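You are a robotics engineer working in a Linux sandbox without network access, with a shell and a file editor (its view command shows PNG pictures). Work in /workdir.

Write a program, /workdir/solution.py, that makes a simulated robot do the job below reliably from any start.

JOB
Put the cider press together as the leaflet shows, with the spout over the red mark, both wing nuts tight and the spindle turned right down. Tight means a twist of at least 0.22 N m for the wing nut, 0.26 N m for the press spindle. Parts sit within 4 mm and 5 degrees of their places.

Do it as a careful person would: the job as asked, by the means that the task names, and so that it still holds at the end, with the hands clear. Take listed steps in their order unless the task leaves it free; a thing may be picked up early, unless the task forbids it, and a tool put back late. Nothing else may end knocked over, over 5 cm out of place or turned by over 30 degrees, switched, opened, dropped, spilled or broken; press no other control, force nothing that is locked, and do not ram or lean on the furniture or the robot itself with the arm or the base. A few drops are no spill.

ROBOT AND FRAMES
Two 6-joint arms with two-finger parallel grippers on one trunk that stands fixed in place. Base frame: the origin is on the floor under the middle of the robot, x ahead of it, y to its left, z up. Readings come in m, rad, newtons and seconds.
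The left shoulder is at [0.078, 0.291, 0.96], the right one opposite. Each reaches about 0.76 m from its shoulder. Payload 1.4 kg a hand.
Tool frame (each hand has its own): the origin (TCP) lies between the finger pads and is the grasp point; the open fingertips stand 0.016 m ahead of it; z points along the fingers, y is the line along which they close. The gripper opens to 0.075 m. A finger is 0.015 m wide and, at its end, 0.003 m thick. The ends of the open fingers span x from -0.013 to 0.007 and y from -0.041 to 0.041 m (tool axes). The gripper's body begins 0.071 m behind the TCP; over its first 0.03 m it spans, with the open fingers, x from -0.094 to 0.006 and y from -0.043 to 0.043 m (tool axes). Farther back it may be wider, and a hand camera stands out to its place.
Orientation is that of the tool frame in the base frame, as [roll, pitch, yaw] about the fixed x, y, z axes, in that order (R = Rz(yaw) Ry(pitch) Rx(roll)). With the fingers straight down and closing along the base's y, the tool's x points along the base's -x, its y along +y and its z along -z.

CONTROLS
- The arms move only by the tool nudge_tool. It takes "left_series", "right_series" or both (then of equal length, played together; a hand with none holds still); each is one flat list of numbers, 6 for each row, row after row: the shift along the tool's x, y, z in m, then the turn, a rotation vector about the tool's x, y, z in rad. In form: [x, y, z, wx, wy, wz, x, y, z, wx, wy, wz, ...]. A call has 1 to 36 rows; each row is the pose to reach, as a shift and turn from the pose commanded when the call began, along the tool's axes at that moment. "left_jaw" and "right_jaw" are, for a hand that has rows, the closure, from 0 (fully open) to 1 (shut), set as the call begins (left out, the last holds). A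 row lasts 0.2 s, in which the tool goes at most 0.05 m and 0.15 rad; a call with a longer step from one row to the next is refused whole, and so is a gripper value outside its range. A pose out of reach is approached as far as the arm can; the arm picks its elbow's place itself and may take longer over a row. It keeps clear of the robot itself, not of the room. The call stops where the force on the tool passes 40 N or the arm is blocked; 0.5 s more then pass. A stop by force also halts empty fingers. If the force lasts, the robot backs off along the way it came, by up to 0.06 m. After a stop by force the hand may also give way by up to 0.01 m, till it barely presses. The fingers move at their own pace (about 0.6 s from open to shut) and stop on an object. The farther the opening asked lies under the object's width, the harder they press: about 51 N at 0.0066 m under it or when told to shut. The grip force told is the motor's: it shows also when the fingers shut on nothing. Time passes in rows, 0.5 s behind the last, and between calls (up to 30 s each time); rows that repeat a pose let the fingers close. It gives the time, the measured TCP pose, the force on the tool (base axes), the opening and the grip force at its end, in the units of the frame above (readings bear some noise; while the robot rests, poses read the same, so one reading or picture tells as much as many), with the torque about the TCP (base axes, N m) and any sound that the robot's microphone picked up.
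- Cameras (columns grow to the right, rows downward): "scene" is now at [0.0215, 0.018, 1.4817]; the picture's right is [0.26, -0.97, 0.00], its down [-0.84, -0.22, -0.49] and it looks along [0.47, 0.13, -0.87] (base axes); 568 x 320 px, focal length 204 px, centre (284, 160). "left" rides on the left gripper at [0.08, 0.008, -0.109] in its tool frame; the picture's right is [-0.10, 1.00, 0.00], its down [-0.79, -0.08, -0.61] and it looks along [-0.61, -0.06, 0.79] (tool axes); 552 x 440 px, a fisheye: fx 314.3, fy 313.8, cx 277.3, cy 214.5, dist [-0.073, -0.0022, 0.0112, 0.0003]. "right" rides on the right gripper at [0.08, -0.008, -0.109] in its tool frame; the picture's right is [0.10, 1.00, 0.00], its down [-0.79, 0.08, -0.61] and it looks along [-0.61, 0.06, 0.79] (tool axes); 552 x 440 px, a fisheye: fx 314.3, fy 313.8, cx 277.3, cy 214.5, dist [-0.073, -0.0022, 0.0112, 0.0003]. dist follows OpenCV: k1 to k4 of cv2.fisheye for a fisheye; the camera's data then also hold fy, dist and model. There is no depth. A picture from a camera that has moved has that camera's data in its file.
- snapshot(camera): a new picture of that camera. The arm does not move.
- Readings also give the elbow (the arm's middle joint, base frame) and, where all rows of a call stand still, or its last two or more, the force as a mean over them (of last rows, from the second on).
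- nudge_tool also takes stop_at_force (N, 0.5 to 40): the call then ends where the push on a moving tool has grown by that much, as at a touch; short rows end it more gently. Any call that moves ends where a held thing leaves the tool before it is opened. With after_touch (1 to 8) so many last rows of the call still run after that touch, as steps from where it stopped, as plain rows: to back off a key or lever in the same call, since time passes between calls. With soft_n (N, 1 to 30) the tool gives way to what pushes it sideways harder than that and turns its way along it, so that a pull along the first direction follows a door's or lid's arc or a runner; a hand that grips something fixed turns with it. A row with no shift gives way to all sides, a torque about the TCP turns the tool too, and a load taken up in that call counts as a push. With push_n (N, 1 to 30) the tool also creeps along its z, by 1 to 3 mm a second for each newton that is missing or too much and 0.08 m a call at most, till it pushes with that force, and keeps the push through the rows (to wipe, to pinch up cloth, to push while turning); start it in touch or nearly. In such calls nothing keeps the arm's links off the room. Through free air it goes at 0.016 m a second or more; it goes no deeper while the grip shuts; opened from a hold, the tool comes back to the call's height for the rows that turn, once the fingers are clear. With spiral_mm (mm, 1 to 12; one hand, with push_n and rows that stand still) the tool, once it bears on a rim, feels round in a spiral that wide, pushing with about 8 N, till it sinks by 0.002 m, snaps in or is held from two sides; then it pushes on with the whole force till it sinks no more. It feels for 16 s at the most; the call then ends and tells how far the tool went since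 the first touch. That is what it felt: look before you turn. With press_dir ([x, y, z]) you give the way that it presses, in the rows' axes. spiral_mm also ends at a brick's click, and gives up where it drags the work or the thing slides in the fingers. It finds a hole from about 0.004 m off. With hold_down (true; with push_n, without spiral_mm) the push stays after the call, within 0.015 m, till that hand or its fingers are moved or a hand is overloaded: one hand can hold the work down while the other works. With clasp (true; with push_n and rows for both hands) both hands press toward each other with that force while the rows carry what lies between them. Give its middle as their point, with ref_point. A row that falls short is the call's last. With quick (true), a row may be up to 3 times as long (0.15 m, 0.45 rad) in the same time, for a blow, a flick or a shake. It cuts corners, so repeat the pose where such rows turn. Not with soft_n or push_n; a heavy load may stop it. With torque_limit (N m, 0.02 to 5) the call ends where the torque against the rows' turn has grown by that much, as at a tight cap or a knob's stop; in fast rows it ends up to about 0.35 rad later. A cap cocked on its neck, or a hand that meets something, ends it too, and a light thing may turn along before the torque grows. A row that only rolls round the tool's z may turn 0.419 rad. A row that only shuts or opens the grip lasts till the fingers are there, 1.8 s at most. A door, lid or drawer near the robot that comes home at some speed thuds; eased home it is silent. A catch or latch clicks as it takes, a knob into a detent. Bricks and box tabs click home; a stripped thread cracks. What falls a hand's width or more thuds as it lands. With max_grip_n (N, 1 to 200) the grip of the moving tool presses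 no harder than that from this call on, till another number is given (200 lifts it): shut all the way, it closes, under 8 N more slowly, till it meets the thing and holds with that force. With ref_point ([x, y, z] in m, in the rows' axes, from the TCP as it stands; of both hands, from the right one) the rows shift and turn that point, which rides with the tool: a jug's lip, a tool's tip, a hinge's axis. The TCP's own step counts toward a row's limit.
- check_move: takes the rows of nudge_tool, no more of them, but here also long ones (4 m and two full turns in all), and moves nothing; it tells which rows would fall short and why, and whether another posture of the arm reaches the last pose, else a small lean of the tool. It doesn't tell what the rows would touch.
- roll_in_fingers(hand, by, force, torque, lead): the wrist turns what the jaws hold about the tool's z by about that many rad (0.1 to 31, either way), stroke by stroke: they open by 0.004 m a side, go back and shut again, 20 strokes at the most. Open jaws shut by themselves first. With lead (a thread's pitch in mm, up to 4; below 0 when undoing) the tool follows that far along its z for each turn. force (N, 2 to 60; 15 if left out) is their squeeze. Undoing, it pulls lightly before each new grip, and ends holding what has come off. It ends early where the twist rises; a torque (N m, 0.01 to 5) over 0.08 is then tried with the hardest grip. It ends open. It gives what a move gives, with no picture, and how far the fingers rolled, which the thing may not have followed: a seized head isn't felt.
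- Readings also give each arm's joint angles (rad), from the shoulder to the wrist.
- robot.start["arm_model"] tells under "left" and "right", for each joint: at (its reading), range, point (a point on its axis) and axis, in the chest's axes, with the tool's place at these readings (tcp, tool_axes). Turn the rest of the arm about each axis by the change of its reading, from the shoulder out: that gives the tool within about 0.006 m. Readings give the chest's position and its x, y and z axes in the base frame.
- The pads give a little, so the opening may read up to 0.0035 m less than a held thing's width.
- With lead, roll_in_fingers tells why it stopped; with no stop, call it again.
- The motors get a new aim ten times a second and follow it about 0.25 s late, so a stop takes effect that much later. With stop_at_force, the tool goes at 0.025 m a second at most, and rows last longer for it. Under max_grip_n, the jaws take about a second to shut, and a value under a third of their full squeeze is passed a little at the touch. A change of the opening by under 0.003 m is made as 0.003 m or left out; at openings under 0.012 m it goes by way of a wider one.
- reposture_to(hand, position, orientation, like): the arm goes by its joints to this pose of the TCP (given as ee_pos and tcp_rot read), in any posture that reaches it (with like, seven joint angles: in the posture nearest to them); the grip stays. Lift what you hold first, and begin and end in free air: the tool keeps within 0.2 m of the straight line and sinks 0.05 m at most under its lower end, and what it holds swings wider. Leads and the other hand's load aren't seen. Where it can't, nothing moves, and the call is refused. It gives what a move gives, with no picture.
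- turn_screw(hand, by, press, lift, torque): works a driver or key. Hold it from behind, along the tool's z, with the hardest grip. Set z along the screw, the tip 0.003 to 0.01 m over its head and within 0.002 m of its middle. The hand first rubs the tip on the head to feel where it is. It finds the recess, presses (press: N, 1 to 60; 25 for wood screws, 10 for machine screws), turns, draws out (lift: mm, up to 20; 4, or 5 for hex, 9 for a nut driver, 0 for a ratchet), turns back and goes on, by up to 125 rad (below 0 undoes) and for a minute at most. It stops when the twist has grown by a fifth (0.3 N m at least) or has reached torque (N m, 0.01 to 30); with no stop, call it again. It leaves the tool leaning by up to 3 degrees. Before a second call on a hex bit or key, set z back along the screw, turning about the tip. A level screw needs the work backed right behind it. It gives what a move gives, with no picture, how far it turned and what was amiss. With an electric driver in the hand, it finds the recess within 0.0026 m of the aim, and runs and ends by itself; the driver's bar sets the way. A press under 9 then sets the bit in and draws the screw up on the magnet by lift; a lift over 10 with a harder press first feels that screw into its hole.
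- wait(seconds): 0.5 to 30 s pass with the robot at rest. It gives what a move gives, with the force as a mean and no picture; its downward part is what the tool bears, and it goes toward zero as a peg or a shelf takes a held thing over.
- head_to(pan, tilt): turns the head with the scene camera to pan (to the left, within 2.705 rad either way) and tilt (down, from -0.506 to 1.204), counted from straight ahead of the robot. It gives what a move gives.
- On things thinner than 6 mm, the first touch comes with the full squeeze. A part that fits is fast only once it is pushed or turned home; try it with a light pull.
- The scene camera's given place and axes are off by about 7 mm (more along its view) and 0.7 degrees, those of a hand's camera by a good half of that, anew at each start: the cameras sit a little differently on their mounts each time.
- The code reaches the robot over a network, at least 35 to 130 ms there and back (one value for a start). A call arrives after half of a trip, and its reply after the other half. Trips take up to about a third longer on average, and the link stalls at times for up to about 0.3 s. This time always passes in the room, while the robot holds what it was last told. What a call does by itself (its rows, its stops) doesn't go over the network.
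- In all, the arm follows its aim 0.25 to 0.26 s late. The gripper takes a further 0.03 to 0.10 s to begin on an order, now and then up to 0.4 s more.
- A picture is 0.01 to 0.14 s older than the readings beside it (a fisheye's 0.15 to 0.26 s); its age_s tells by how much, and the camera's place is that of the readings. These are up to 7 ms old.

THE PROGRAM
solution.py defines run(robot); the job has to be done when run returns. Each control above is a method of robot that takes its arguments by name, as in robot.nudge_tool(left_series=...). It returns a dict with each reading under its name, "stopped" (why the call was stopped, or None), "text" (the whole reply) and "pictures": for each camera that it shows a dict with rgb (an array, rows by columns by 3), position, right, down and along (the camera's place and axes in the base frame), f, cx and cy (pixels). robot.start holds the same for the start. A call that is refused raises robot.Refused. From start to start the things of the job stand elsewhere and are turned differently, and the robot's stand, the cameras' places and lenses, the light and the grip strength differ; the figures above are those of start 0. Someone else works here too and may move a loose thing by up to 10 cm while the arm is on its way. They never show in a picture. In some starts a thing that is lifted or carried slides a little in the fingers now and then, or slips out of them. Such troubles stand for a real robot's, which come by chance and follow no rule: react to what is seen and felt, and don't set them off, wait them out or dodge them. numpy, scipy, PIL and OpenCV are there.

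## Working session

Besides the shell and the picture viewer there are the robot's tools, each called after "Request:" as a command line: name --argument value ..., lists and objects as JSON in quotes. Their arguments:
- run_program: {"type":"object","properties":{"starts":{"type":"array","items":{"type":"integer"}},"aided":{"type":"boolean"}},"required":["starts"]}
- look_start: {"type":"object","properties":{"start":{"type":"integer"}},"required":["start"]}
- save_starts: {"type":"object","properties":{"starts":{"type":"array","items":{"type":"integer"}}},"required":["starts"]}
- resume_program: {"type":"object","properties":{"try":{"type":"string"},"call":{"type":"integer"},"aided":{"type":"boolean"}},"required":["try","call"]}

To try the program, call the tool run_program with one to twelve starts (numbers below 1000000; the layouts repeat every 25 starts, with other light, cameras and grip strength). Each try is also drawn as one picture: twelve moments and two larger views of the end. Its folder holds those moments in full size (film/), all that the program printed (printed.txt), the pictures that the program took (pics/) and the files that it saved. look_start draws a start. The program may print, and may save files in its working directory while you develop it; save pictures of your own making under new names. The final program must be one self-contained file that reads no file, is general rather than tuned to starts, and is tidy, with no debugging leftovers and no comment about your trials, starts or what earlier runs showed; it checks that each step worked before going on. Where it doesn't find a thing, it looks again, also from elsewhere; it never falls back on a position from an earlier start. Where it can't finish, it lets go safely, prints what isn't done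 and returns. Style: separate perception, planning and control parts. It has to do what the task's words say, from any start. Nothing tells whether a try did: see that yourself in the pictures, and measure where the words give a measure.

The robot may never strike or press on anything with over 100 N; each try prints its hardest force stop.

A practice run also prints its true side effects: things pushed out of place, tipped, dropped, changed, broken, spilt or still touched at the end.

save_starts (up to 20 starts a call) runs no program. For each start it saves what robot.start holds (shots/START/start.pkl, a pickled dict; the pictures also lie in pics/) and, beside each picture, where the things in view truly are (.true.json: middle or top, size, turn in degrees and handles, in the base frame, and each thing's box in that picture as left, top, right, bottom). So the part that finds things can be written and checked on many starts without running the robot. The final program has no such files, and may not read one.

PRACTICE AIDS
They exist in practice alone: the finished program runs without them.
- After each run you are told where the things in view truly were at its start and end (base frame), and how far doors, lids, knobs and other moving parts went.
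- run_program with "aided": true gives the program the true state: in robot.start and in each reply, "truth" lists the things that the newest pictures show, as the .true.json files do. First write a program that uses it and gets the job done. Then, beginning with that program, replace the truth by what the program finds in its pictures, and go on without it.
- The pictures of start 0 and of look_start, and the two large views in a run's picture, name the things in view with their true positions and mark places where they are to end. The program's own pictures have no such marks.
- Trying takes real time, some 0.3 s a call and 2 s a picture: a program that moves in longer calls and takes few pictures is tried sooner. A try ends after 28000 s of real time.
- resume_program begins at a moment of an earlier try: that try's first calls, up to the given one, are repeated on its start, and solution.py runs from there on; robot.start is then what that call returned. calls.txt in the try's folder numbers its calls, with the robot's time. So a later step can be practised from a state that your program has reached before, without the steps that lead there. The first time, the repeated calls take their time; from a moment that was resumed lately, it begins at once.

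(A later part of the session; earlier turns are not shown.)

```bash
cd /workdir && cat src/30_planning.py src/40_control.py src/50_job.py
```

```text
# ======================================================================== planning

Grasp = namedtuple("Grasp", "pose width opening cost")      # the pose is the tool's, in the part's axes
Move = namedtuple("Move", "side grasp goal final")
HOVER = 0.015                                               # how far above its way in a carried part arrives
BACK = 0.04                                                 # how far the hand comes and goes along its fingers
WALL = 0.675                                                # the room is known to be free up to this y


def select(grasps, index):
    return Grasp(*(field[index] for field in grasps))


def hand_room(shape, tools, opening):
    """How far the hand is from a shape, for tool poses in the shape's axes."""
    centres = apply(tools, HAND_BALLS[:, :3] + np.multiply.outer(np.multiply.outer(opening, HAND_BALLS[:, 4]), EY))
    return (shape.distance(centres.reshape(-1, 3)).reshape(centres.shape[:-1]) - HAND_BALLS[:, 3]).min(-1)


@functools.cache
def grasps_of(kind):
    """All grasps of a kind of part, from every side from which the hand gets at a pinch."""
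    found = []
    for point, axis, width, cost in PINCHES[kind]:
        across = EX if abs(axis[2]) > 0.5 else EZ
        for y, depth in itertools.product((axis, -axis), (0.012, 0.0095, 0.007, 0.003)):
            tools = pose(np.stack([np.cross(y, across), y, across], 1), point) @ turn(EY, np.arange(48) * np.pi / 24)
            tools = tools @ shift(0.0005, 0, -depth)
            opening = min(OPEN, width + 0.016)
            free = hand_room(SHAPES[kind], tools, width + 0.002) > -0.0005
            for back in (0, 0.01, 0.02):
                free &= hand_room(SHAPES[kind], tools @ shift(z=-back), opening) > 0.0015
            found += [(tool, width, opening, cost + 50 * depth) for tool in tools[free]]
    return Grasp(*map(np.array, zip(*found)))


def seats(world, body):
    """The poses that a part may have in the press, and from how far above them its way is narrow."""
    frame = world["frame"].pose

    def on(base, height, count):
        at = (base.pose @ shift(z=height))[:3, 3]
        return upright(*at, yaw_of(frame) + np.arange(count) * 2 * np.pi / count)

    if body.kind == "pan":
        return on(world["frame"], BASE_TOP, 1), 0.008
    if body.kind == "basket":
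        return on(world["pan"], PAN_FLOOR, 20), 0.008
    if body.kind == "board":
        poses = on(world["basket"], PULP, 2)
        taken = [other.pose for other in world.all("board") if other.fitted and other is not body]
        return (poses[gap(poses, taken[0])[1] > np.pi / 2] if taken else poses), 0.02
    if body.kind == "block":
        return on(world["frame"], BASE_TOP + PAN_FLOOR + PULP + BOARD_TOP, 2), 0.0
    if body.kind == "pad":
        return on(world["block"], RECESS, 24), 0.004
    if body.kind == "beam":
        return on(world["frame"], SHOULDER, 2), 0.026
    if body.kind == "spindle":
        return on(world["beam"], BEAM_TOP, 24), 0.0
    taken = [other.pose[:3, 3] for other in world.all("nut") if other.fitted and other is not body]
    rods = [(frame @ shift(x, 0, ROD_TOP))[:3, 3] for x in (-ROD_X, ROD_X)]
    return np.vstack([upright(*rod, np.arange(24) * np.pi / 12) for rod in rods
                      if all(norm(rod - other) > 0.05 for other in taken)]), 0.0


class Planner:
    """Finds grasps, resting places and free ways, from what the world model holds."""

    def __init__(self, world):
        self.world = world
        self.rng = np.random.default_rng(0)
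        self.table = None       # the part of the table that is known to be there, as rows of half planes

    def room(self, X, radii, without=(), side=None):
        """For each set of balls, how far it is from the table, the things, the robot and the other arm."""
        flat, r = X.reshape(-1, 3), np.broadcast_to(radii, X.shape[:-1]).ravel()
        least = np.minimum(flat[:, 2] - TABLE, WALL - flat[:, 1])
        near = flat[:, 0] < 0.27
        least[near] = np.minimum(least[near], PLATFORM.distance(flat[near]))
        for body in self.world.known():
            if body not in without:
                local = apply(inv(self.world.place_of(body)), flat)
                near = norm(local - body.shape.middle) < body.shape.radius + r + 0.04
                if near.any():
                    least[near] = np.minimum(least[near], body.shape.distance(local[near]))
        for other in set(self.world.arms) - {side} if side else ():
            centres, sizes, _ = self.world.arms[other].balls(self.world.joints[other], OPEN)
            for centre, size in zip(centres[sizes > 0.02], sizes[sizes > 0.02]):
                least = np.minimum(least, norm(flat - centre) - size - 0.05)
        return (least - r).reshape(X.shape[:-1]).min(-1)

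    def clearance(self, side, q, opening, without=(), load=None, apart=True):
        """How much room the arm has at these joint angles, with the body that it may hold."""
        centres, radii, tool = self.world.arms[side].balls(q, opening)
        radii = radii + 0.03 * np.maximum(norm(centres - tool[..., None, :3, 3]) - 0.02, 0)
        if load:
            centres = np.concatenate([centres, apply(tool @ load.pose, load.shape.bulk)], -2)
            radii = np.concatenate([radii, np.zeros(radii.shape[:-1] + (len(load.shape.bulk),))], -1)
        return self.room(centres, radii, list(without) + [load], side if apart else None)

    def rate(self, side, stations, opening, without):
        """The cost of each series of tool poses; infinite where one is out of reach or touches something."""
        arm, cost = self.world.arms[side], np.full(len(stations), np.inf)
        opening = np.broadcast_to(opening, len(stations))
        left = np.flatnonzero(stations[:, 0, 2, 2] < 0.1)
        if len(left):
            left = left[arm.ideal_joints(stations[left])[1].min(1) > -0.04]
        if len(left):
            q, margin = arm.joints(stations[left], 1)
            left, q, margin = left[margin.min(1) > 0.05], q[margin.min(1) > 0.05], margin.min(1)[margin.min(1) > 0.05]
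        if len(left):
            room = self.clearance(side, q, opening[left, None], without, apart=False).min(1)
            lean = np.pi - tilt_of(stations[left, 0])
            cost[left] = np.where(room > 0.0007, 0.0015 / (np.abs(room) + 0.001) + 0.03 / margin + 0.4 * lean ** 2, np.inf)
        return cost

    def rate_grasps(self, side, body, grasps, poses, rise):
        """For each pose of the body and each grasp, the cost of taking it up there or of setting it down."""
        tools = (poses[:, None] @ grasps.pose).reshape(-1, 4, 4)
        stations = np.stack([tools, shift(z=rise) @ tools, tools @ shift(z=-BACK / 2), tools @ shift(z=-BACK)], 1)
        return self.rate(side, stations, np.tile(grasps.opening, len(poses)), [body]).reshape(len(poses), -1)

    def shortlist(self, side, body, poses, rise, count):
        """The best grasps for the body at any of these poses, spread over all that work, and their costs."""
        grasps = grasps_of(body.kind)
        cost = self.rate_grasps(side, body, grasps, poses, rise).min(0) + grasps.cost
        order = np.argsort(cost + self.rng.uniform(0, 0.5, len(cost)) * (np.isfinite(cost).sum() > count))[:count]
        order = order[np.isfinite(cost[order])]
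        return select(grasps, order), cost[order]

    def free_spots(self, body, poses):
        """The poses at which the body would stand on the known part of the table, and how much room it has."""
        points = apply(poses, body.shape.bulk)
        on_table = (points[..., :2] @ self.table[:, :2].T + self.table[:, 2]).max((1, 2)) < 0
        room = self.room(points[on_table] * [1, 1, 0] + (TABLE + 0.015) * EZ + 1e-6, 0, [body])
        return poses[on_table], room

    def transfer(self, body, goals, rise):
        """The next move of the body: straight to one of the goals, or to a spot from which it gets there."""
        picks = {side: self.shortlist(side, body, body.pose[None], 0.03, 400 if len(goals) > 2 else 2000)
                 for side in self.world.arms}
        picks = {side: pick for side, pick in picks.items() if len(pick[1])}
        if not picks:
            return None
        best, move = np.inf, None
        for side, (grasps, cost) in picks.items():
            total = cost + self.rate_grasps(side, body, grasps, goals, rise)
            i, j = np.unravel_index(total.argmin(), total.shape)
            if total[i, j] < best:
                best, move = total[i, j], Move(side, select(grasps, j), goals[i], True)
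        self.best = best
        return move

    def route(self, side, goal, opening, load=None, level=False):
        """Joint angles to go through, clear of everything; a level load stays upright."""
        arm, start = self.world.arms[side], self.world.joints[side]
        ends = np.array([start, goal])
        end_room, end_tools = self.clearance(side, ends, opening, load=load), arm.true_chain(ends)[-1]

        def allowed(q):
            tools = arm.true_chain(q)[-1]
            distance, angle = gap(tools[:, None], end_tools)
            need = np.minimum((end_room - 0.002 + 0.2 * (distance + 0.1 * angle)).min(1), 0.018)
            good = self.clearance(side, q, opening, load=load) > need
            return good & (tilt_of(tools @ load.pose) < 0.3) if level else good

        def free(a, b):
            return allowed(np.linspace(a, b, int(np.abs(b - a) @ [55, 55, 40, 28, 20, 14]) + 3)).all()

        if free(start, goal):
            return [goal]
        for count in (300, 1500):
            share = np.clip(self.rng.uniform(-0.6, 1.6, count), 0, 1)[:, None]
            tools = arm.true_chain(start + share * (goal - start))[-1]
            scale = self.rng.uniform(0.1, 1, (count, 1))
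            turned = rotation(scale * self.rng.normal(0, [0.04, 0.04, 0.4] if level else 0.25, (count, 3)))
            moved = scale * (self.rng.normal(0, 0.05, (count, 3)) + [-0.03, 0, 0.12])
            q, margin = arm.joints(pose(turned @ tools[:, :3, :3], tools[:, :3, 3] + moved), 1)
            q = q[margin > 0.03]
            nodes = np.vstack([ends, q[allowed(q)][:count // 5]])
            length = norm((nodes[:, None] - nodes) * [1, 1, 0.8, 0.5, 0.4, 0.3]) + 0.08
            checked = set()
            for _ in range(count):
                total, before = dijkstra(length, indices=1, return_predecessors=True)
                if total[0] == np.inf:
                    break
                path = [0]
                while path[-1] != 1:
                    path.append(before[path[-1]])
                for edge in zip(path, path[1:]):
                    if edge not in checked and not free(*nodes[list(edge)]):
                        length[edge] = length[edge[::-1]] = 0
                        break
                    checked.add(edge)
                else:
                    return list(nodes[path[1:]])
        raise Trouble(f"no free way for the {side} arm")


# ======================================================================== control

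class Hand:
    """One arm with its gripper and camera. Poses are true ones, unless they are called readings or aims."""

    def __init__(self, robot, world, side):
        self.robot, self.world, self.side = robot, world, side
        self.arm = world.arms[side]
        self._read(robot.start)
        self.aim = self.reading
        self.nominal_mount = inv(self.reading) @ Picture(robot.start["pictures"][side]).given

    @property
    def tool(self):
        return self.world.tool(self.side)

    @property
    def joints(self):
        return self.world.joints[self.side]

    def _read(self, reply):
        def value(name):
            return np.array(reply[f"{self.side}_{name}"], float)

        self.reply = reply
        self.reading = pose(Rotation.from_euler("xyz", value("tcp_rot")).as_matrix(), value("ee_pos"))
        self.force, self.moment, self.opening = value("force"), value("moment"), float(value("gripper_width"))
        self.world.arm_moved(self.side, self.arm.ideal_joints(self.reading)[0], self.opening)

    def readings_for(self, T):
        q, margin = self.arm.joints(T)
        if np.min(margin) < 0:
            raise Trouble(f"a pose is out of the {self.side} arm's reach")
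        return self.arm.chain(q)[-1]

    def send(self, aims, opening=None, **options):
        """Runs through the aims, one a row. Returns why the robot stopped, or None."""
        if opening is not None:
            options[f"{self.side}_jaw"] = float(np.clip(1 - opening / OPEN, 0, 1))
        for first in range(0, len(aims), 36):
            part = np.asarray(aims[first:first + 36])
            options[f"{self.side}_series"] = to_twist(inv(self.aim) @ part).ravel().tolist()
            self._read(self.robot.nudge_tool(**options))
            distance, angle = gap(part[-1], self.reading)
            astray = distance > 0.025 or angle > 0.3
            self.aim = self.reading if self.reply["stopped"] or astray or "push_n" in options else part[-1]
            if self.reply["stopped"] or astray:
                return self.reply["stopped"] or "the arm fell short"
        return None

    def paced(self, aims, speed, rests=1):
        """Picks rows from closely spaced aims: at most that many m a row, with a gentle start and end."""
        aims = np.concatenate([self.aim[None], aims])
        distance, angle = gap(aims[:-1], aims[1:])
        progress = np.r_[0, np.cumsum(np.maximum(distance / speed, angle / min(4 * speed, 0.12)))]
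        count = int(np.ceil(progress[-1])) + (progress[-1] > 0.4) or 1
        steps = np.minimum(np.minimum(np.arange(count), np.arange(count)[::-1]) + 1, 2)
        rows = []
        for at in np.cumsum(steps) / steps.sum() * progress[-1]:
            i = min(np.searchsorted(progress, at, "right"), len(aims) - 1)
            rows.append(between(aims[i - 1], aims[i], min(1, (at - progress[i - 1]) / (progress[i] - progress[i - 1] + 1e-12))))
        return rows + [aims[-1]] * rests

    def travel(self, path, speed=0.04, opening=None):
        """Goes through joint angles in free air."""
        corners = [self.arm.ideal_joints(self.aim)[0]] + list(path)
        q = np.vstack([np.linspace(a, b, 30)[1:] for a, b in zip(corners, corners[1:])])
        stopped = self.send(self.paced(self.arm.chain(q)[-1], speed), opening)
        if stopped:
            raise Trouble(f"the {self.side} arm was stopped on its way: {stopped}")
        self.trim()

    def trim(self):
        """In free air, what the reading is off the aim is partly sag or drift; this takes it into account."""
        self.aim = between(self.aim, self.reading, 0.6)

    def slide(self, T, speed=0.01, **options):
        """Goes straight to a pose. Returns why the robot stopped, or None."""
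        aims = between(self.aim, self.readings_for(T), np.linspace(0, 1, 11)[1:])
        return self.send(self.paced(aims, speed), **options)

    def glide(self, T, speed=0.015, tolerance=np.inf, about=(0, 0, 0), **options):
        """Goes straight to a pose through free air, and corrects until a point of the tool is near enough."""
        for _ in range(6):
            stopped = self.slide(T, speed, **options)
            if stopped:
                raise Trouble(f"the {self.side} hand met something: {stopped}")
            self.trim()
            if norm(apply(self.tool, about) - apply(T, about)) < tolerance:
                break

    def grip(self, opening, **options):
        self.send([self.aim], opening, **options)

    def press(self, force, rows=3, **options):
        """Creeps straight down till the tool pushes with that force."""
        down = (-EZ @ self.tool[:3, :3]).tolist()
        return self.send([self.aim] * rows, push_n=force, press_dir=down, **options)

    def look(self):
        picture = Picture(self.robot.snapshot(camera=self.side)["pictures"][self.side])
        self.reading = picture.given @ inv(self.nominal_mount)
        self.world.arm_moved(self.side, self.arm.ideal_joints(self.reading)[0], self.opening)
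        return picture


# ======================================================================== the job

class Assembly:
    """The steps of the job, each checked by the cameras before the next begins."""

    def __init__(self, robot):
        self.robot, self.world = robot, World()
        self.hands = {side: Hand(robot, self.world, side) for side in self.world.arms}
        self.planner = Planner(self.world)

    # ---- getting about

    def look(self, hand, only=None):
        picture = hand.look()
        picture.leave_out(gripper_shape(hand.opening), self.world.mounts[hand.side], 0.0015)
        self.world.observe(hand.side, picture, only)
        return picture

    def go(self, hand, T, opening=None):
        q, margin = hand.arm.joints(T)
        if margin < 0:
            raise Trouble(f"a pose is out of the {hand.side} arm's reach")
        load = self.world.load(hand.side)
        level = load is not None and load.kind in ("pan", "basket")
        path = self.planner.route(hand.side, q, hand.opening if opening is None else opening, load, level)
        hand.travel(path, 0.025 if load else 0.04, opening)

    def park(self, hand):
        T = hand.arm.overhead(0.22, 0.5 * hand.arm.sign, 1.06)
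        if gap(hand.tool, T)[0] > 0.05:
            self.go(hand, T, OPEN)

    def use(self, side):
        """The hand of that side, with the other one out of its way."""
        for hand in self.hands.values():
            if hand.side != side:
                self.park(hand)
        return self.hands[side]

    # ---- taking and placing

    def seen(self, body):
        return body.support is not None and body.support >= World.AGREES

    def pick(self, hand, body, grasp):
        self.go(hand, body.pose @ grasp.pose @ shift(z=-BACK), grasp.opening)
        self.world.loosen(body, resting(0.001, 0.02))
        self.look(hand)
        if not self.seen(body):
            raise Trouble(f"the {body.kind} isn't where it was")
        hand.glide(body.pose @ grasp.pose @ shift(z=-BACK / 2))
        hand.glide(body.pose @ grasp.pose, 0.008)
        self.look(hand, [body])
        if gap(hand.tool, body.pose @ grasp.pose)[0] > 0.0012:
            hand.glide(body.pose @ grasp.pose, tolerance=0.0012)
        hand.grip(0)
        if abs(hand.opening - grasp.width + 0.001) > 0.004:
            raise Trouble(f"the fingers didn't get the {body.kind}")
        self.world.put(body, inv(hand.tool) @ body.pose, [0.0005] * 3 + [0.005] * 3, hand.side)
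        self.world.loosen(body, [0.001] * 3 + [0.03] * 3, grasp.pose[:3, 3])
        hand.glide(shift(z=0.03) @ hand.tool, 0.008)
        self.look(hand, [body])
        if not self.seen(body):
            raise Trouble(f"the {body.kind} isn't in the hand as it should be")

    def hold_over(self, hand, body, goal, entry):
        """Carries the body to just above the way into its goal, a function that gives the newest estimate."""
        self.go(hand, shift(z=entry + HOVER) @ goal() @ inv(body.pose))
        self.world.loosen(body, [0.0007] * 3 + [0.02] * 3, inv(body.pose)[:3, 3])
        self.look(hand)
        if not self.seen(body):
            raise Trouble(f"the {body.kind} isn't in the hand as it should be")
        for _ in range(3):
            hand.glide(shift(z=entry + 0.004) @ goal() @ inv(body.pose), 0.008, 0.001, body.pose[:3, 3])
            self.look(hand)
            if norm((self.world.place_of(body) - goal())[:2, 3]) < 0.001:
                break

    def let_go(self, hand, body, grasp):
        self.world.put(body, self.world.place_of(body), [0.0012] * 3 + [0.015] * 3)
        hand.grip(grasp.opening)
        hand.glide(hand.tool @ shift(z=-BACK), 0.012)
        self.look(hand)

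    def set_down(self, hand, body, grasp, goal, entry):
        self.hold_over(hand, body, goal, entry)
        hand.slide(goal() @ inv(body.pose), 0.005)
        hand.press(3)
        self.let_go(hand, body, grasp)

    def fit(self, body):
        goals, entry = seats(self.world, body)
        move = self.planner.transfer(body, goals, entry + HOVER)
        hand = self.use(move.side)
        self.pick(hand, body, move.grasp)
        index = gap(goals, move.goal)[0].__add__(gap(goals, move.goal)[1]).argmin()
        self.set_down(hand, body, move.grasp, lambda: seats(self.world, body)[0][index], entry)
        body.fitted = True
```

```bash
cd /workdir && cat dev/hooks.py dev/ex5.py dev/lib.py dev/truth.py build.sh; ls runs/009_start0 runs/009_start0/ov; cat runs/009_start0/printed.txt; cat runs/009_start0/log.txt | cut -c1-230
```

```text
# ---- dev hooks: logging, overlays, state dumps
import pickle, os, time, traceback
np.set_printoptions(precision=1, suppress=True, linewidth=200)
exec(open('/workdir/dev/truth.py').read())
LOGF = open('log.txt', 'w', buffering=1)
def log(*a): print(*a, file=LOGF)
def overlay(pic, items, scale=2):
    im = np.clip(255 * (pic.rgb[:, :, ::-1] / 255.) ** 0.75, 0, 255).astype(np.uint8)
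    im = cv2.resize(im, None, fx=scale, fy=scale, interpolation=cv2.INTER_CUBIC)
    for i, (shape, M) in enumerate(items):
        o = Outline(pic, shape, M, items[:i] + items[i + 1:])
        if not len(o): continue
        px, n, off, w = o.match(M, 1.5)
        for p, ww in zip((px + 0.5) * scale - 0.5, w):
            u, v = int(round(p[0])), int(round(p[1]))
            im[max(v - 1, 0):v + 1, max(u - 1, 0):u + 1] = (0, 255, 0) if ww > 0.3 else (255, 0, 255)
    return im
class Spy:
    def __init__(s, robot, n=0): s.r = robot; s.start = robot.start; s.Refused = robot.Refused; s.n = n; s.truth = None; s.t = 0
    def __getattr__(s, name):
        def call(**k):
            r = getattr(s.r, name)(**k); s.n += 1; s.t = r.get('time', s.t)
            if name == 'snapshot': s.truth = r.get('truth'); s.last = r
            side = 'left' if 'left_series' in k or k.get('hand') == 'left' else 'right'
            if name in ('nudge_tool', 'roll_in_fingers'):
                rows = np.array(k.get(side + '_series', [0] * 6)).reshape(-1, 6)
                o = {a.replace(side + '_', ''): (round(b, 2) if isinstance(b, float) else b) for a, b in k.items() if 'series' not in a and a != 'press_dir'}
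                extra = [l for l in r['text'].split('\n') if not l.startswith(('left', 'right', 'time', 'chest', 'head'))]
                log(f"#{s.n} {s.t:.0f}s {side[0]} n{len(rows)}", rows[-1, :3] * 1e3, rows[-1, 3:] / DEG, o or '', 'F', np.array(r[side + '_force']), 'M', r[side + '_moment'], 'w', round(r[side + '_gripper_width'] * 1e3, 1), r['stopped'] or '', extra or '')
            return r
        return call
os.makedirs('ov', exist_ok=True); os.makedirs('state', exist_ok=True)
SPY = None
def dump_world(W): return dict(faults={s: a.faults for s, a in W.arms.items()}, mounts=W.mounts, joints=W.joints, openings=W.openings, head=W.head_fault, cov=W.covariance.astype(np.float64), bodies=[{k: v for k, v in vars(b).items() if k != 'shape'} for b in W.bodies])
def load_world(W, d):
    for s, a in W.arms.items(): a.faults = d['faults'][s]
    W.mounts, W.joints, W.openings, W.head_fault, W.covariance = d['mounts'], d['joints'], d['openings'], d['head'], d['cov']
    for b, v in zip(W.bodies, d['bodies']): vars(b).update(v)
_observe = World.observe
def observe(W, name, picture, only=None):
    before = {b: W.place_of(b) for b in W.known()}; t = time.process_time()
    pickle.dump((dump_world(W), name, [W.bodies.index(b) for b in only or []]), open(f'state/{SPY.n:03d}.pkl', 'wb'))
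    _observe(W, name, picture, only)
    log(f'  see#{SPY.n}', ' '.join(f"{b.kind[:3]}{'*' * bool(b.hand)}{b.support:.2f}" + (f"({gap(before[b], W.place_of(b))[0] * 1e3:.1f}mm,{gap(before[b], W.place_of(b))[1] / DEG:.1f})" if b.hand or gap(before[b], W.place_of(b))[0] > 0.001 else '') for b in W.known() if b.support is not None), f'{time.process_time() - t:.1f}s')
    cv2.imwrite(f'ov/{SPY.n:03d}.jpg', overlay(picture, [(b.shape, M) for b, (M, _) in W.expected(name, picture).items()])[:700], [cv2.IMWRITE_JPEG_QUALITY, 88])
World.observe = observe
def truth_report(W, kinds):
    tr = SPY.truth or []
    for t in tr:
        if NAMES.get(t['name']) in kinds and t['tilt'] < 30:
            n, T = true_pose(t); b = min(W.all(n), key=lambda b: gap(W.place_of(b), T)[0]); F = [true_pose(u)[1] for u in tr if u['name'] == 'press frame'] or [W['frame'].pose]
            log('  TRUE', n, 'in frame', (inv(F[0]) @ T)[:3, 3] * 1e3, round(yaw_of(inv(F[0]) @ T) / DEG), 'tilt', t['tilt'], 'est', (inv(W['frame'].pose) @ W.place_of(b))[:3, 3] * 1e3, round(yaw_of(inv(W['frame'].pose) @ W.place_of(b)) / DEG))
def save(A, tag):
    pickle.dump((dump_world(A.world), {s: {k: v for k, v in vars(h).items() if k in ('aim', 'reading', 'nominal_mount', 'opening', 'force', 'moment')} for s, h in A.hands.items()}, A.planner.table, SPY.n, getattr(A, 'extra', None)), open(f'state/{tag}.pkl', 'wb'))
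    log('== saved', tag, 'call', SPY.n)
def restore(robot, path):
    global SPY
    w, hands, table, n, extra = pickle.load(open(path, 'rb'))
    SPY = Spy(robot, n); SPY.start = pickle.load(open('/workdir/shots/0/start.pkl', 'rb'))
    A = Assembly(SPY); load_world(A.world, w); A.planner.table = table; A.extra = extra
    for s, h in A.hands.items(): vars(h).update(hands[s])
    return A
def begin(robot):
    global SPY
    SPY = Spy(robot)
    return Assembly(SPY)

def seed(A):
    W = A.world; robot = A.robot; shots = []; T = {}
    for s, h in A.hands.items():
        p = h.tool[:3, 3]
        h.travel([h.arm.joints(h.arm.overhead(p[0], p[1], max(p[2], 1.03)))[0], h.arm.joints(h.arm.overhead(0.22, 0.5 * h.arm.sign, 1.06))[0]])
    for s, spots in (('right', [(0.26, -0.28), (0.5, -0.26), (0.55, -0.06), (0.41, -0.04), (0.26, -0.04)]), ('left', [(0.35, 0.45), (0.55, 0.3), (0.42, 0.15), (0.27, 0.15)])):
        h = A.hands[s]; mine = []
        for x, y in spots:
            h.travel([h.arm.joints(h.arm.overhead(x, y, 1.02, 0))[0]]); mine.append((s, h.look(), h.joints))
            for t in SPY.truth:
                if t['name'] in NAMES: T[t['name'], tuple(np.round(t['centre'], 2))] = t
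        W.mounts[s] = find_mount(s, h.nominal_mount, [m[1] for m in mine[:3]]); shots += mine
        if s == 'right': h.travel([h.arm.joints(h.arm.overhead(0.22, 0.5 * h.arm.sign, 1.06))[0]])
    for t in T.values():
        n, P = true_pose(t); b = [b for b in W.all(n) if b.pose is None]
        if b: W.put(b[0], P, resting(0.0007, 0.01))
    now = dict(W.joints)
    for s, p, q in shots:
        W.arm_moved(s, q, OPEN); p.leave_out(gripper_shape(OPEN), W.mounts[s], 0.0015); W.observe(s, p)
    for s, q in now.items(): W.arm_moved(s, q, OPEN)

def run(robot):
    A = begin(robot); W = A.world
    try:
        seed(A); save(A, 'survey')
        for i, b in enumerate([W['pan'], W['basket']] + W.all('board') + [W['block'], W['pad'], W['beam']]):
            log('== fit', b.kind); A.fit(b); truth_report(W, [b.kind]); save(A, f'{i}{b.kind}')
    except Exception:
        log(traceback.format_exc()); print(traceback.format_exc()[-300:])
"""dev helpers: loads the production sources into this namespace"""
import glob,pickle,json,time,sys,os
for _f in sorted(glob.glob('/workdir/src/[0-9]*.py')): exec(compile(open(_f).read(),_f,'exec'))
exec(open('/workdir/dev/truth.py').read())
np.set_printoptions(precision=3,suppress=True,linewidth=170)
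def overlay(pic,items,scale=2,crop=None):
    im=np.clip(255*(pic.rgb[:,:,::-1]/255.)**0.75,0,255).astype(np.uint8)
    im=cv2.resize(im,None,fx=scale,fy=scale,interpolation=cv2.INTER_CUBIC)
    for i,(shape,M) in enumerate(items):
        o=Outline(pic,shape,M,items[:i]+items[i+1:])
        if not len(o): continue
        px,n,off,w=o.match(M,1.5)
        for p,ww in zip((px+0.5)*scale-0.5,w):
            u,v=int(round(p[0])),int(round(p[1]))
            im[max(v-1,0):v+1,max(u-1,0):u+1]=(0,255,0) if ww>0.3 else (255,0,255)
    if crop is not None: im=im[int(crop[1]*scale):int(crop[3]*scale),int(crop[0]*scale):int(crop[2]*scale)]
    return im
def sheet(ims,cols,name='a.png'):
    h=max(i.shape[0] for i in ims); w=max(i.shape[1] for i in ims)
    out=np.zeros((h*((len(ims)+cols-1)//cols),w*cols,3),np.uint8)
    for k,i in enumerate(ims): out[k//cols*h:k//cols*h+i.shape[0],k%cols*w:k%cols*w+i.shape[1]]=i
    cv2.imwrite('/workdir/view/'+name,out)
def read_tool(d,side): return pose(Rotation.from_euler('xyz',d[side+'_tcp_rot']).as_matrix(),d[side+'_ee_pos'])
def start_data(s): return pickle.load(open(f'/workdir/shots/{s%25}/start.pkl','rb'))
def start_truth(s):
    T={}
    for f in glob.glob(f'/workdir/shots/{s%25}/pics/*.true.json'):
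        for t in json.load(open(f))['things']: T[t['name'],tuple(t['centre'])]=t
    return list(T.values())
def layout_world(f):
    W=World()
    for t in pickle.load(open(f,'rb')):
        n,T=true_pose(t); b=[b for b in W.all(n) if b.pose is None][0]; W.put(b,T,resting(0.001,0.01))
    for s,a in W.arms.items():
        T=shift(0.22,0.5*a.sign,1.06)@turn(EZ,0.9*a.sign)@turn(EY,np.pi-0.2); W.arm_moved(s,a.ideal_joints(T)[0],OPEN)
    return W
NAMES={'press frame':'frame','juice pan':'pan','basket of apple pulp':'basket','half-round board':'board','press block':'block','thrust pad':'pad','cross beam':'beam','wing nut':'nut','press spindle':'spindle','spindle rest':'rest','leaflet':'leaflet'}
def true_pose(t):
    n=NAMES[t['name']]; T=upright(*t['centre'],np.radians(t['yaw']))@shift(z=-t['size'][2]/2)
    if n=='pan': T=T@shift(0,0.016)
    if n=='board': T=T@shift(0,-0.023)
    if n=='leaflet': T=T@shift(0,-0.0965)
    return n,T
def true_pose(t):
    n=NAMES[t['name']]; T=upright(*t['centre'],np.radians(t['yaw']))@shift(z=-t['size'][2]/2)
    if n=='pan': T=T@shift(0,0.016)
    if n=='board': T=T@shift(0,-0.023)
    if n=='leaflet': T=T@shift(0,-0.0965)
    if n=='spindle' and t['tilt']>30: T=upright(*t['centre'],np.radians(t['yaw']))@turn(EX,np.radians(t['tilt'])*SPINDLE_SIGN)@shift(z=-0.041)
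    return n,T
SPINDLE_SIGN=1
#!/bin/bash
# ./build.sh [extra files appended]  -> solution.py
cd /workdir; cat src/[0-9]*.py "$@" > solution.py; python3 -m py_compile solution.py
runs/009_start0:
calls.txt
film
film.png
log.txt
ov
pics
printed.txt
solution.py
state

runs/009_start0/ov:
021.jpg
023.jpg
026.jpg
031.jpg
033.jpg
040.jpg
047.jpg
052.jpg
054.jpg
057.jpg
066.jpg
^^^^^^^^^^^^^
  File "solution.py", line 1160, in go
    path = self.planner.route(hand.side, q, hand.opening if opening is None else opening, load, level)
  File "solution.py", line 1027, in route
    raise Trouble(f"no free way for the {side} arm")
<run_path>.Trouble: no free way for the left arm

#1 4s l n19 [ 80.9 350.7 -86.8] [ -5.4 -12.1 -51.5]  F [-1.8 -2.1 -2.6] M [0.05, 0.01, 0.09] w 74.9  
#2 7s r n10 [ 36.9 -31.8 -90. ] [  5.2 -12.   50.9]  F [-0.8  1.5 -3. ] M [-0.07, -0.01, 0.01] w 74.9  
#3 10s r n10 [151.8 169.9   5.2] [ -8.1   8.4 -50.7]  F [ 2.7 -1.1  2.5] M [0.05, 0.05, 0.06] w 74.9  
#5 12s r n9 [-239.3   19.5   16.7] [ -1.1 -12.9   0.1]  F [-8.9 -1.  -4.5] M [0.0, -0.04, 0.02] w 74.9  
#7 14s r n8 [-45.5 200.2  20.1] [-13.1 -13.5   1.8]  F [-8.9 -3.6 -4.1] M [-0.01, -0.09, 0.03] w 74.9  
#9 16s r n6 [123.   29.3 -64.6] [ 6.1 18.6  1. ]  F [9.5 6.7 3.7] M [0.01, 0.04, 0.04] w 74.9  
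#11 18s r n6 [145.3   1.1 -32.8] [5.  9.  0.1]  F [3.7 3.4 2.8] M [0.08, 0.02, 0.07] w 74.9  
#13 23s r n16 [  37.2 -457.6  -74. ] [ 10.9 -11.2  50.4]  F [ 2.8 -2.6  3.7] M [0.03, 0.0, -0.05] w 74.9  
#14 25s l n10 [ -31.7 -133.9   48.7] [ 5.7  6.  51.2]  F [-4.1 -1.8 -3.1] M [-0.09, -0.01, 0.02] w 74.9  
#16 28s l n9 [-199.4 -149.4   13.1] [  2.4 -18.7  -0.4]  F [10.8 -0.6  3.4] M [0.02, 0.1, -0.01] w 74.9  
#18 30s l n7 [ 117.1 -149.7  -54. ] [ 4.3 13.7 -1.2]  F [ 5.9 -1.9  1.8] M [-0.05, -0.07, -0.03] w 74.9  
#20 32s l n6 [148.1  -0.8 -28.5] [-2.5  8.  -0.3]  F [ 4.  -1.8  1.4] M [-0.04, -0.05, -0.02] w 74.9  
  see#21 fra0.64 lea0.96 pan0.59 bas0.68 bea0.93 res0.85 boa0.67 boa0.79 blo0.86 spi0.66 pad0.72 nut0.59 nut0.62 0.4s
  see#21 lea0.87 bas0.56 bea0.86 res0.86 boa0.81 blo0.85 spi0.73 pad0.69 0.2s
  see#21 lea0.84 bas0.65 res0.89 spi0.67 0.1s
  see#21 fra0.67 lea0.95 pan0.54 bas0.68 bea0.76 res0.84 boa0.76 blo0.88 spi0.68 pad0.80 nut0.62 0.2s
  see#21 fra0.74 lea0.92 pan0.57 bas0.73 bea0.78 boa0.84 boa0.81 blo0.87 pad0.76 nut0.53 nut0.51 0.2s
  see#21 fra0.72 lea0.86 pan0.65 bas0.64 bea0.81 res0.86 blo0.77 spi0.61 0.4s
  see#21 lea0.85 bas0.20 res0.03 spi0.21 0.2s
  see#21 fra0.63 lea0.84 pan0.75 bas0.62 bea0.89 res0.87 boa0.78 blo0.85 spi0.61 pad0.72 nut0.42 0.2s
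  see#21 fra0.64 lea0.87 pan0.59 bea0.84 res0.84 boa0.82 boa0.80 blo0.84 spi0.58 pad0.70 nut0.45 nut0.49 0.2s
== saved survey call 21
== fit pan
#22 39s l n10 [-63.6 149.8 223.9] [-19.5 -22.6 -43.7] {'jaw': 0.75} F [ 0.9 -0.1  2.1] M [-0.04, 0.09, -0.04] w 19.1  
  see#23 fra0.79 pan0.52(1.0mm,0.8) bas0.62 res0.88 spi0.50 0.2s
#24 40s l n4 [-3.6 -4.3 23. ] [-0.7  0.1 -1. ]  F [-2.5 -0.1  1.8] M [-0.01, 0.01, -0.03] w 19.1  
#25 42s l n5 [-0.  -2.4 20.6] [0.1 0.2 0.1]  F [-3.2 -0.2  2.2] M [0.05, 0.05, 0.05] w 19.1  
  see#26 pan0.48 0.1s
#27 43s l n2 [-0.4 -1.3  0.3] [0.4 0.2 0.1]  F [-4.5  0.   1.4] M [0.08, -0.06, 0.06] w 19.1  
#28 44s l n2 [ 0.7  0.2 -0.1] [0.  0.1 0.1]  F [-0.2  0.1  1.8] M [0.03, -0.01, 0.05] w 19.1  
#29 45s l n1 [0. 0. 0.] [0. 0. 0.] {'jaw': 1.0} F [-0.2 -0.5  2.1] M [0.05, -0.04, 0.07] w 2.0  
#30 47s l n6 [-13.4   2.6 -26.5] [-0.  -0.  -0.1]  F [ 1.2 -0.5 -3.4] M [-0.04, -0.12, -0.03] w 2.0  
  see#31 pan*0.46(2.4mm,1.8) 0.4s
#32 63s l n34 [ 167.    -2.  -113.4] [ 83.4  -6.9 150. ]  F [3.2 5.8 0.7] M [-0.38, 0.58, -0.01] w 1.7  
  see#33 fra0.41 pan*0.48(4.4mm,2.4) boa0.73 boa0.59 pad0.56 nut0.42 nut0.42 0.5s
#34 65s l n4 [-1.5  4.7 11.4] [-1.3  1.3  0.8]  F [3.5 5.8 2.3] M [-0.43, 0.7, -0.06] w 1.7  
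#35 66s l n2 [-1.2  2.1  0.8] [-0.4 -0.3  0.2]  F [ 5.4  5.4 -0.2] M [-0.64, 0.79, -0.1] w 1.7  
#36 67s l n2 [-0.8  1.8 -0.1] [-0.3 -0.2  0.1]  F [2.5 6.5 2.7] M [-0.59, 0.61, -0.09] w 1.7  
#37 68s l n2 [-0.5  1.4 -0.5] [-0.3 -0.2  0. ]  F [-2.1  5.  -1.2] M [-0.21, 0.19, -0.09] w 1.7  
#38 69s l n2 [-0.3  1.  -0.4] [-0.4 -0.1  0. ]  F [ 2.   1.6 -4.8] M [0.0, 0.31, -0.04] w 1.7  
#39 70s l n2 [-0.1  0.9 -0.5] [-0.3  0.   0.1]  F [ 3.5  3.  -5.4] M [-0.24, 0.32, -0.14] w 1.7  
  see#40 fra0.12 pan*0.46(1.1mm,0.2) bea0.64 boa0.71 boa0.62 pad0.57 nut0.50 nut0.44 0.2s
#41 72s l n2 [-0.   1.5 -0.6] [-0.4 -0.1 -0.1]  F [ 2.9 -0.5 -4.4] M [0.15, 0.24, -0.09] w 1.7  
#42 72s l n2 [ 0.4 -0.1 -0.2] [ 0.   0.2 -0.1]  F [ 4.8  3.  -3.1] M [-0.14, 0.36, -0.13] w 1.7  
#43 73s l n2 [ 0.6 -0.  -0.3] [ 0.1  0.1 -0.1]  F [ 0.5 -0.5 -3.3] M [0.17, 0.25, -0.08] w 1.7  
#44 74s l n2 [ 0.3 -0.4  0.3] [0.3 0.2 0. ]  F [-3.7  2.8 -2.3] M [0.03, 0.21, -0.04] w 1.7  
#45 75s l n2 [ 0.5 -0.7  0.2] [0.1 0.2 0. ]  F [-0.3  1.5 -0.8] M [0.0, 0.32, -0.07] w 1.7  
#46 76s l n2 [ 0.4 -0.6  0.2] [0.1 0.2 0. ]  F [ 0.6 -0.6 -2.2] M [0.24, 0.21, 0.01] w 1.7  
  see#47 fra0.14 pan*0.46(0.5mm,0.2) boa0.65 boa0.57 pad0.49 nut0.40 nut0.37 0.2s
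#48 78s l n5 [ 5.8  0.  10.8] [ 0.1  0.2 -0. ]  F [0.7 5.  9.2] M [-0.53, 0.07, -0.06] w 1.7  
#49 80s l n3 [0. 0. 0.] [0. 0. 0.] {'push_n': 3} F [2.8 3.3 3.2] M [-0.42, 0.16, -0.05] w 1.7  
#50 80s l n1 [0. 0. 0.] [0. 0. 0.] {'jaw': 0.75} F [ 4.7  1.6 -0.3] M [-0.3, 0.21, -0.06] w 18.8  
#51 82s l n6 [  0.    0.1 -40. ] [-0.8 -0.   0.5]  F [-0.9 -1.4 -2.8] M [0.06, -0.04, 0.01] w 18.8  
  see#52 fra0.24 pan0.56(2.9mm,2.6) bea0.93 boa0.78 boa0.62 blo0.47 pad0.61 nut0.42 nut0.48 0.3s
  TRUE pan in frame [-4.5 -0.6 29. ] -7 tilt 2 est [ 0.5  1.9 28.8] -2
== saved 0pan call 52
== fit basket
#53 90s l n25 [ 303.5  146.5 -199.2] [ -62.4    9.8 -138.4] {'jaw': 0.69} F [-11.9  -1.1  -1.1] M [-0.01, -0.03, -0.07] w 22.8  
  see#54 bas0.60(2.0mm,0.0) 0.1s
#55 92s l n4 [-0.5  1.8 23.9] [-0.6  0.5  0.4]  F [-5.5 -0.5  0.8] M [-0.05, 0.07, -0.01] w 22.8  
#56 93s l n5 [-1.4  0.2 21.3] [-0.2 -0.1  0.1]  F [-10.6  -2.4   2.2] M [-0.06, -0.07, 0.06] w 22.8  
  see#57 bas0.57 0.1s
#58 94s l n2 [-0.5  1.5  1.9] [-0.1  0.1  0.2]  F [-9.8 -1.7  3.7] M [-0.02, -0.13, -0.03] w 22.8  
#59 95s l n2 [0.2 0.6 1.2] [-0.2 -0.1  0.1]  F [-5.2 -2.   5.4] M [-0.03, -0.05, 0.0] w 22.8  
#60 96s l n2 [0.2 0.4 1.1] [-0.1 -0.1  0.2]  F [ 4.5 -0.8  9.6] M [-0.14, -0.16, 0.02] w 22.8  
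#61 97s l n2 [0.2 0.7 0.8] [-0.2  0.1 -0.1]  F [ 3.7 -1.7 10.2] M [-0.11, -0.14, 0.02] w 22.8  
#62 98s l n2 [0.1 0.5 0.7] [-0.2  0.1 -0.1]  F [-4.8 -2.5  9.4] M [-0.14, -0.07, -0.03] w 22.8  
#63 99s l n2 [0.2 0.4 0.7] [-0.2  0.1 -0. ]  F [-9.1 -1.8  9.1] M [-0.16, -0.21, -0.07] w 22.8  
#64 100s l n1 [0. 0. 0.] [0. 0. 0.] {'jaw': 1.0} F [ 4.2 -1.  11.2] M [-0.03, 0.06, -0.11] w 8.3  
#65 102s l n6 [-11.1   3.4 -28.7] [-0.3 -0.1  0.5]  F [-11.2  -1.6  -5.2] M [0.12, 0.12, 0.01] w 8.3  
  see#66 bas*0.61(3.6mm,2.1) 0.2s
Traceback (most recent call last):
  File "solution.py", line 1329, in run
    log('== fit', b.kind); A.fit(b); truth_report(W, [b.kind]); save(A, f'{i}{b.kind}')
                           ~~~~~^^^
  File "solution.py", line 1232, in fit
    self.set_down(hand, body, move.grasp, lambda: seats(self.world, body)[0][index], entry)
    ~~~~~~~~~~~~~^^^^^^^^^^^^^^^^^^^^^^^^^^^^^^^^^^^^^^^^^^^^^^^^^^^^^^^^^^^^^^^^^^^^^^^^^^
  File "solution.py", line 1221, in set_down
    self.hold_over(hand, body, goal, entry)
    ~~~~~~~~~~~~~~^^^^^^^^^^^^^^^^^^^^^^^^^
  File "solution.py", line 1203, in hold_over
    self.go(hand, shift(z=entry + HOVER) @ goal() @ inv(body.pose))
    ~~~~~~~^^^^^^^^^^^^^^^^^^^^^^^^^^^^^^^^^^^^^^^^^^^^^^^^^^^^^^^^
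  File "solution.py", line 1160, in go
    path = self.planner.route(hand.side, q, hand.opening if opening is None else opening, load, level)
  File "solution.py", line 1027, in route
    raise Trouble(f"no free way for the {side} arm")
<run_path>.Trouble: no free way for the left arm
```

View /workdir/runs/009_start0/film.png

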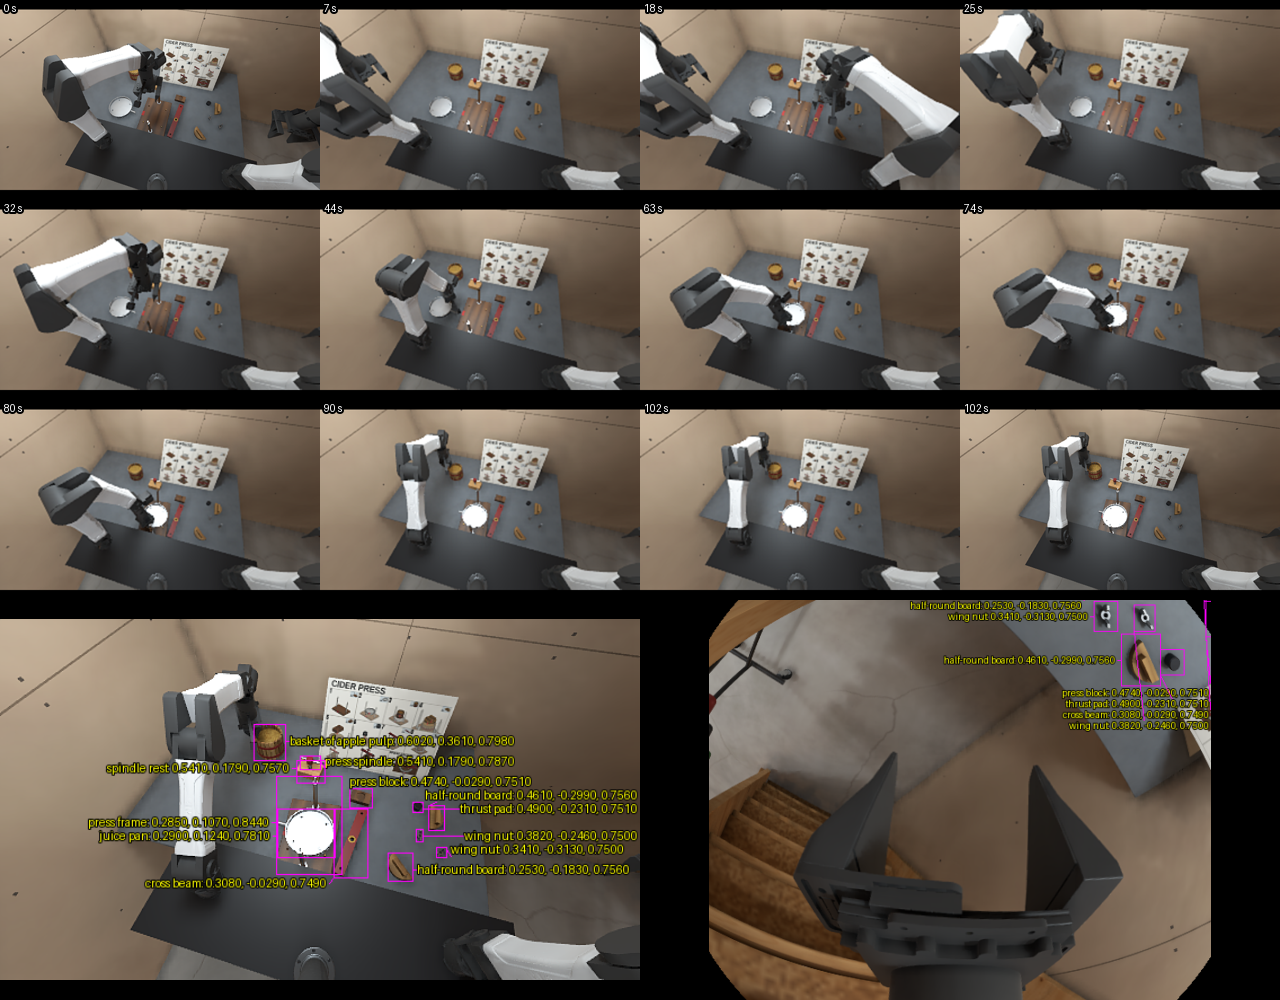

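```bash
cd /workdir && cat > dev/o.py <<'E'
import sys,cv2,numpy as np
run=sys.argv[1]; sc=float(sys.argv[2]); cols=int(sys.argv[3])
ims=[]
for n in sys.argv[4:]:
    im=cv2.imread(f'/workdir/runs/{run}/ov/{int(n):03d}.jpg'); im=cv2.resize(im,None,fx=sc,fy=sc,interpolation=cv2.INTER_AREA)
    cv2.putText(im,n,(5,20),0,0.7,(0,255,255),2); ims.append(im)
h=max(i.shape[0] for i in ims); w=max(i.shape[1] for i in ims)
out=np.zeros((h*((len(ims)+cols-1)//cols),w*cols,3),np.uint8)
for k,i in enumerate(ims): out[k//cols*h:k//cols*h+i.shape[0],k%cols*w:k%cols*w+i.shape[1]]=i
cv2.imwrite('/workdir/view/a.png',out)
E
python3 dev/o.py 009_start0 0.7 2 23 31 33 40 52 66
```

```text
(no output)
```

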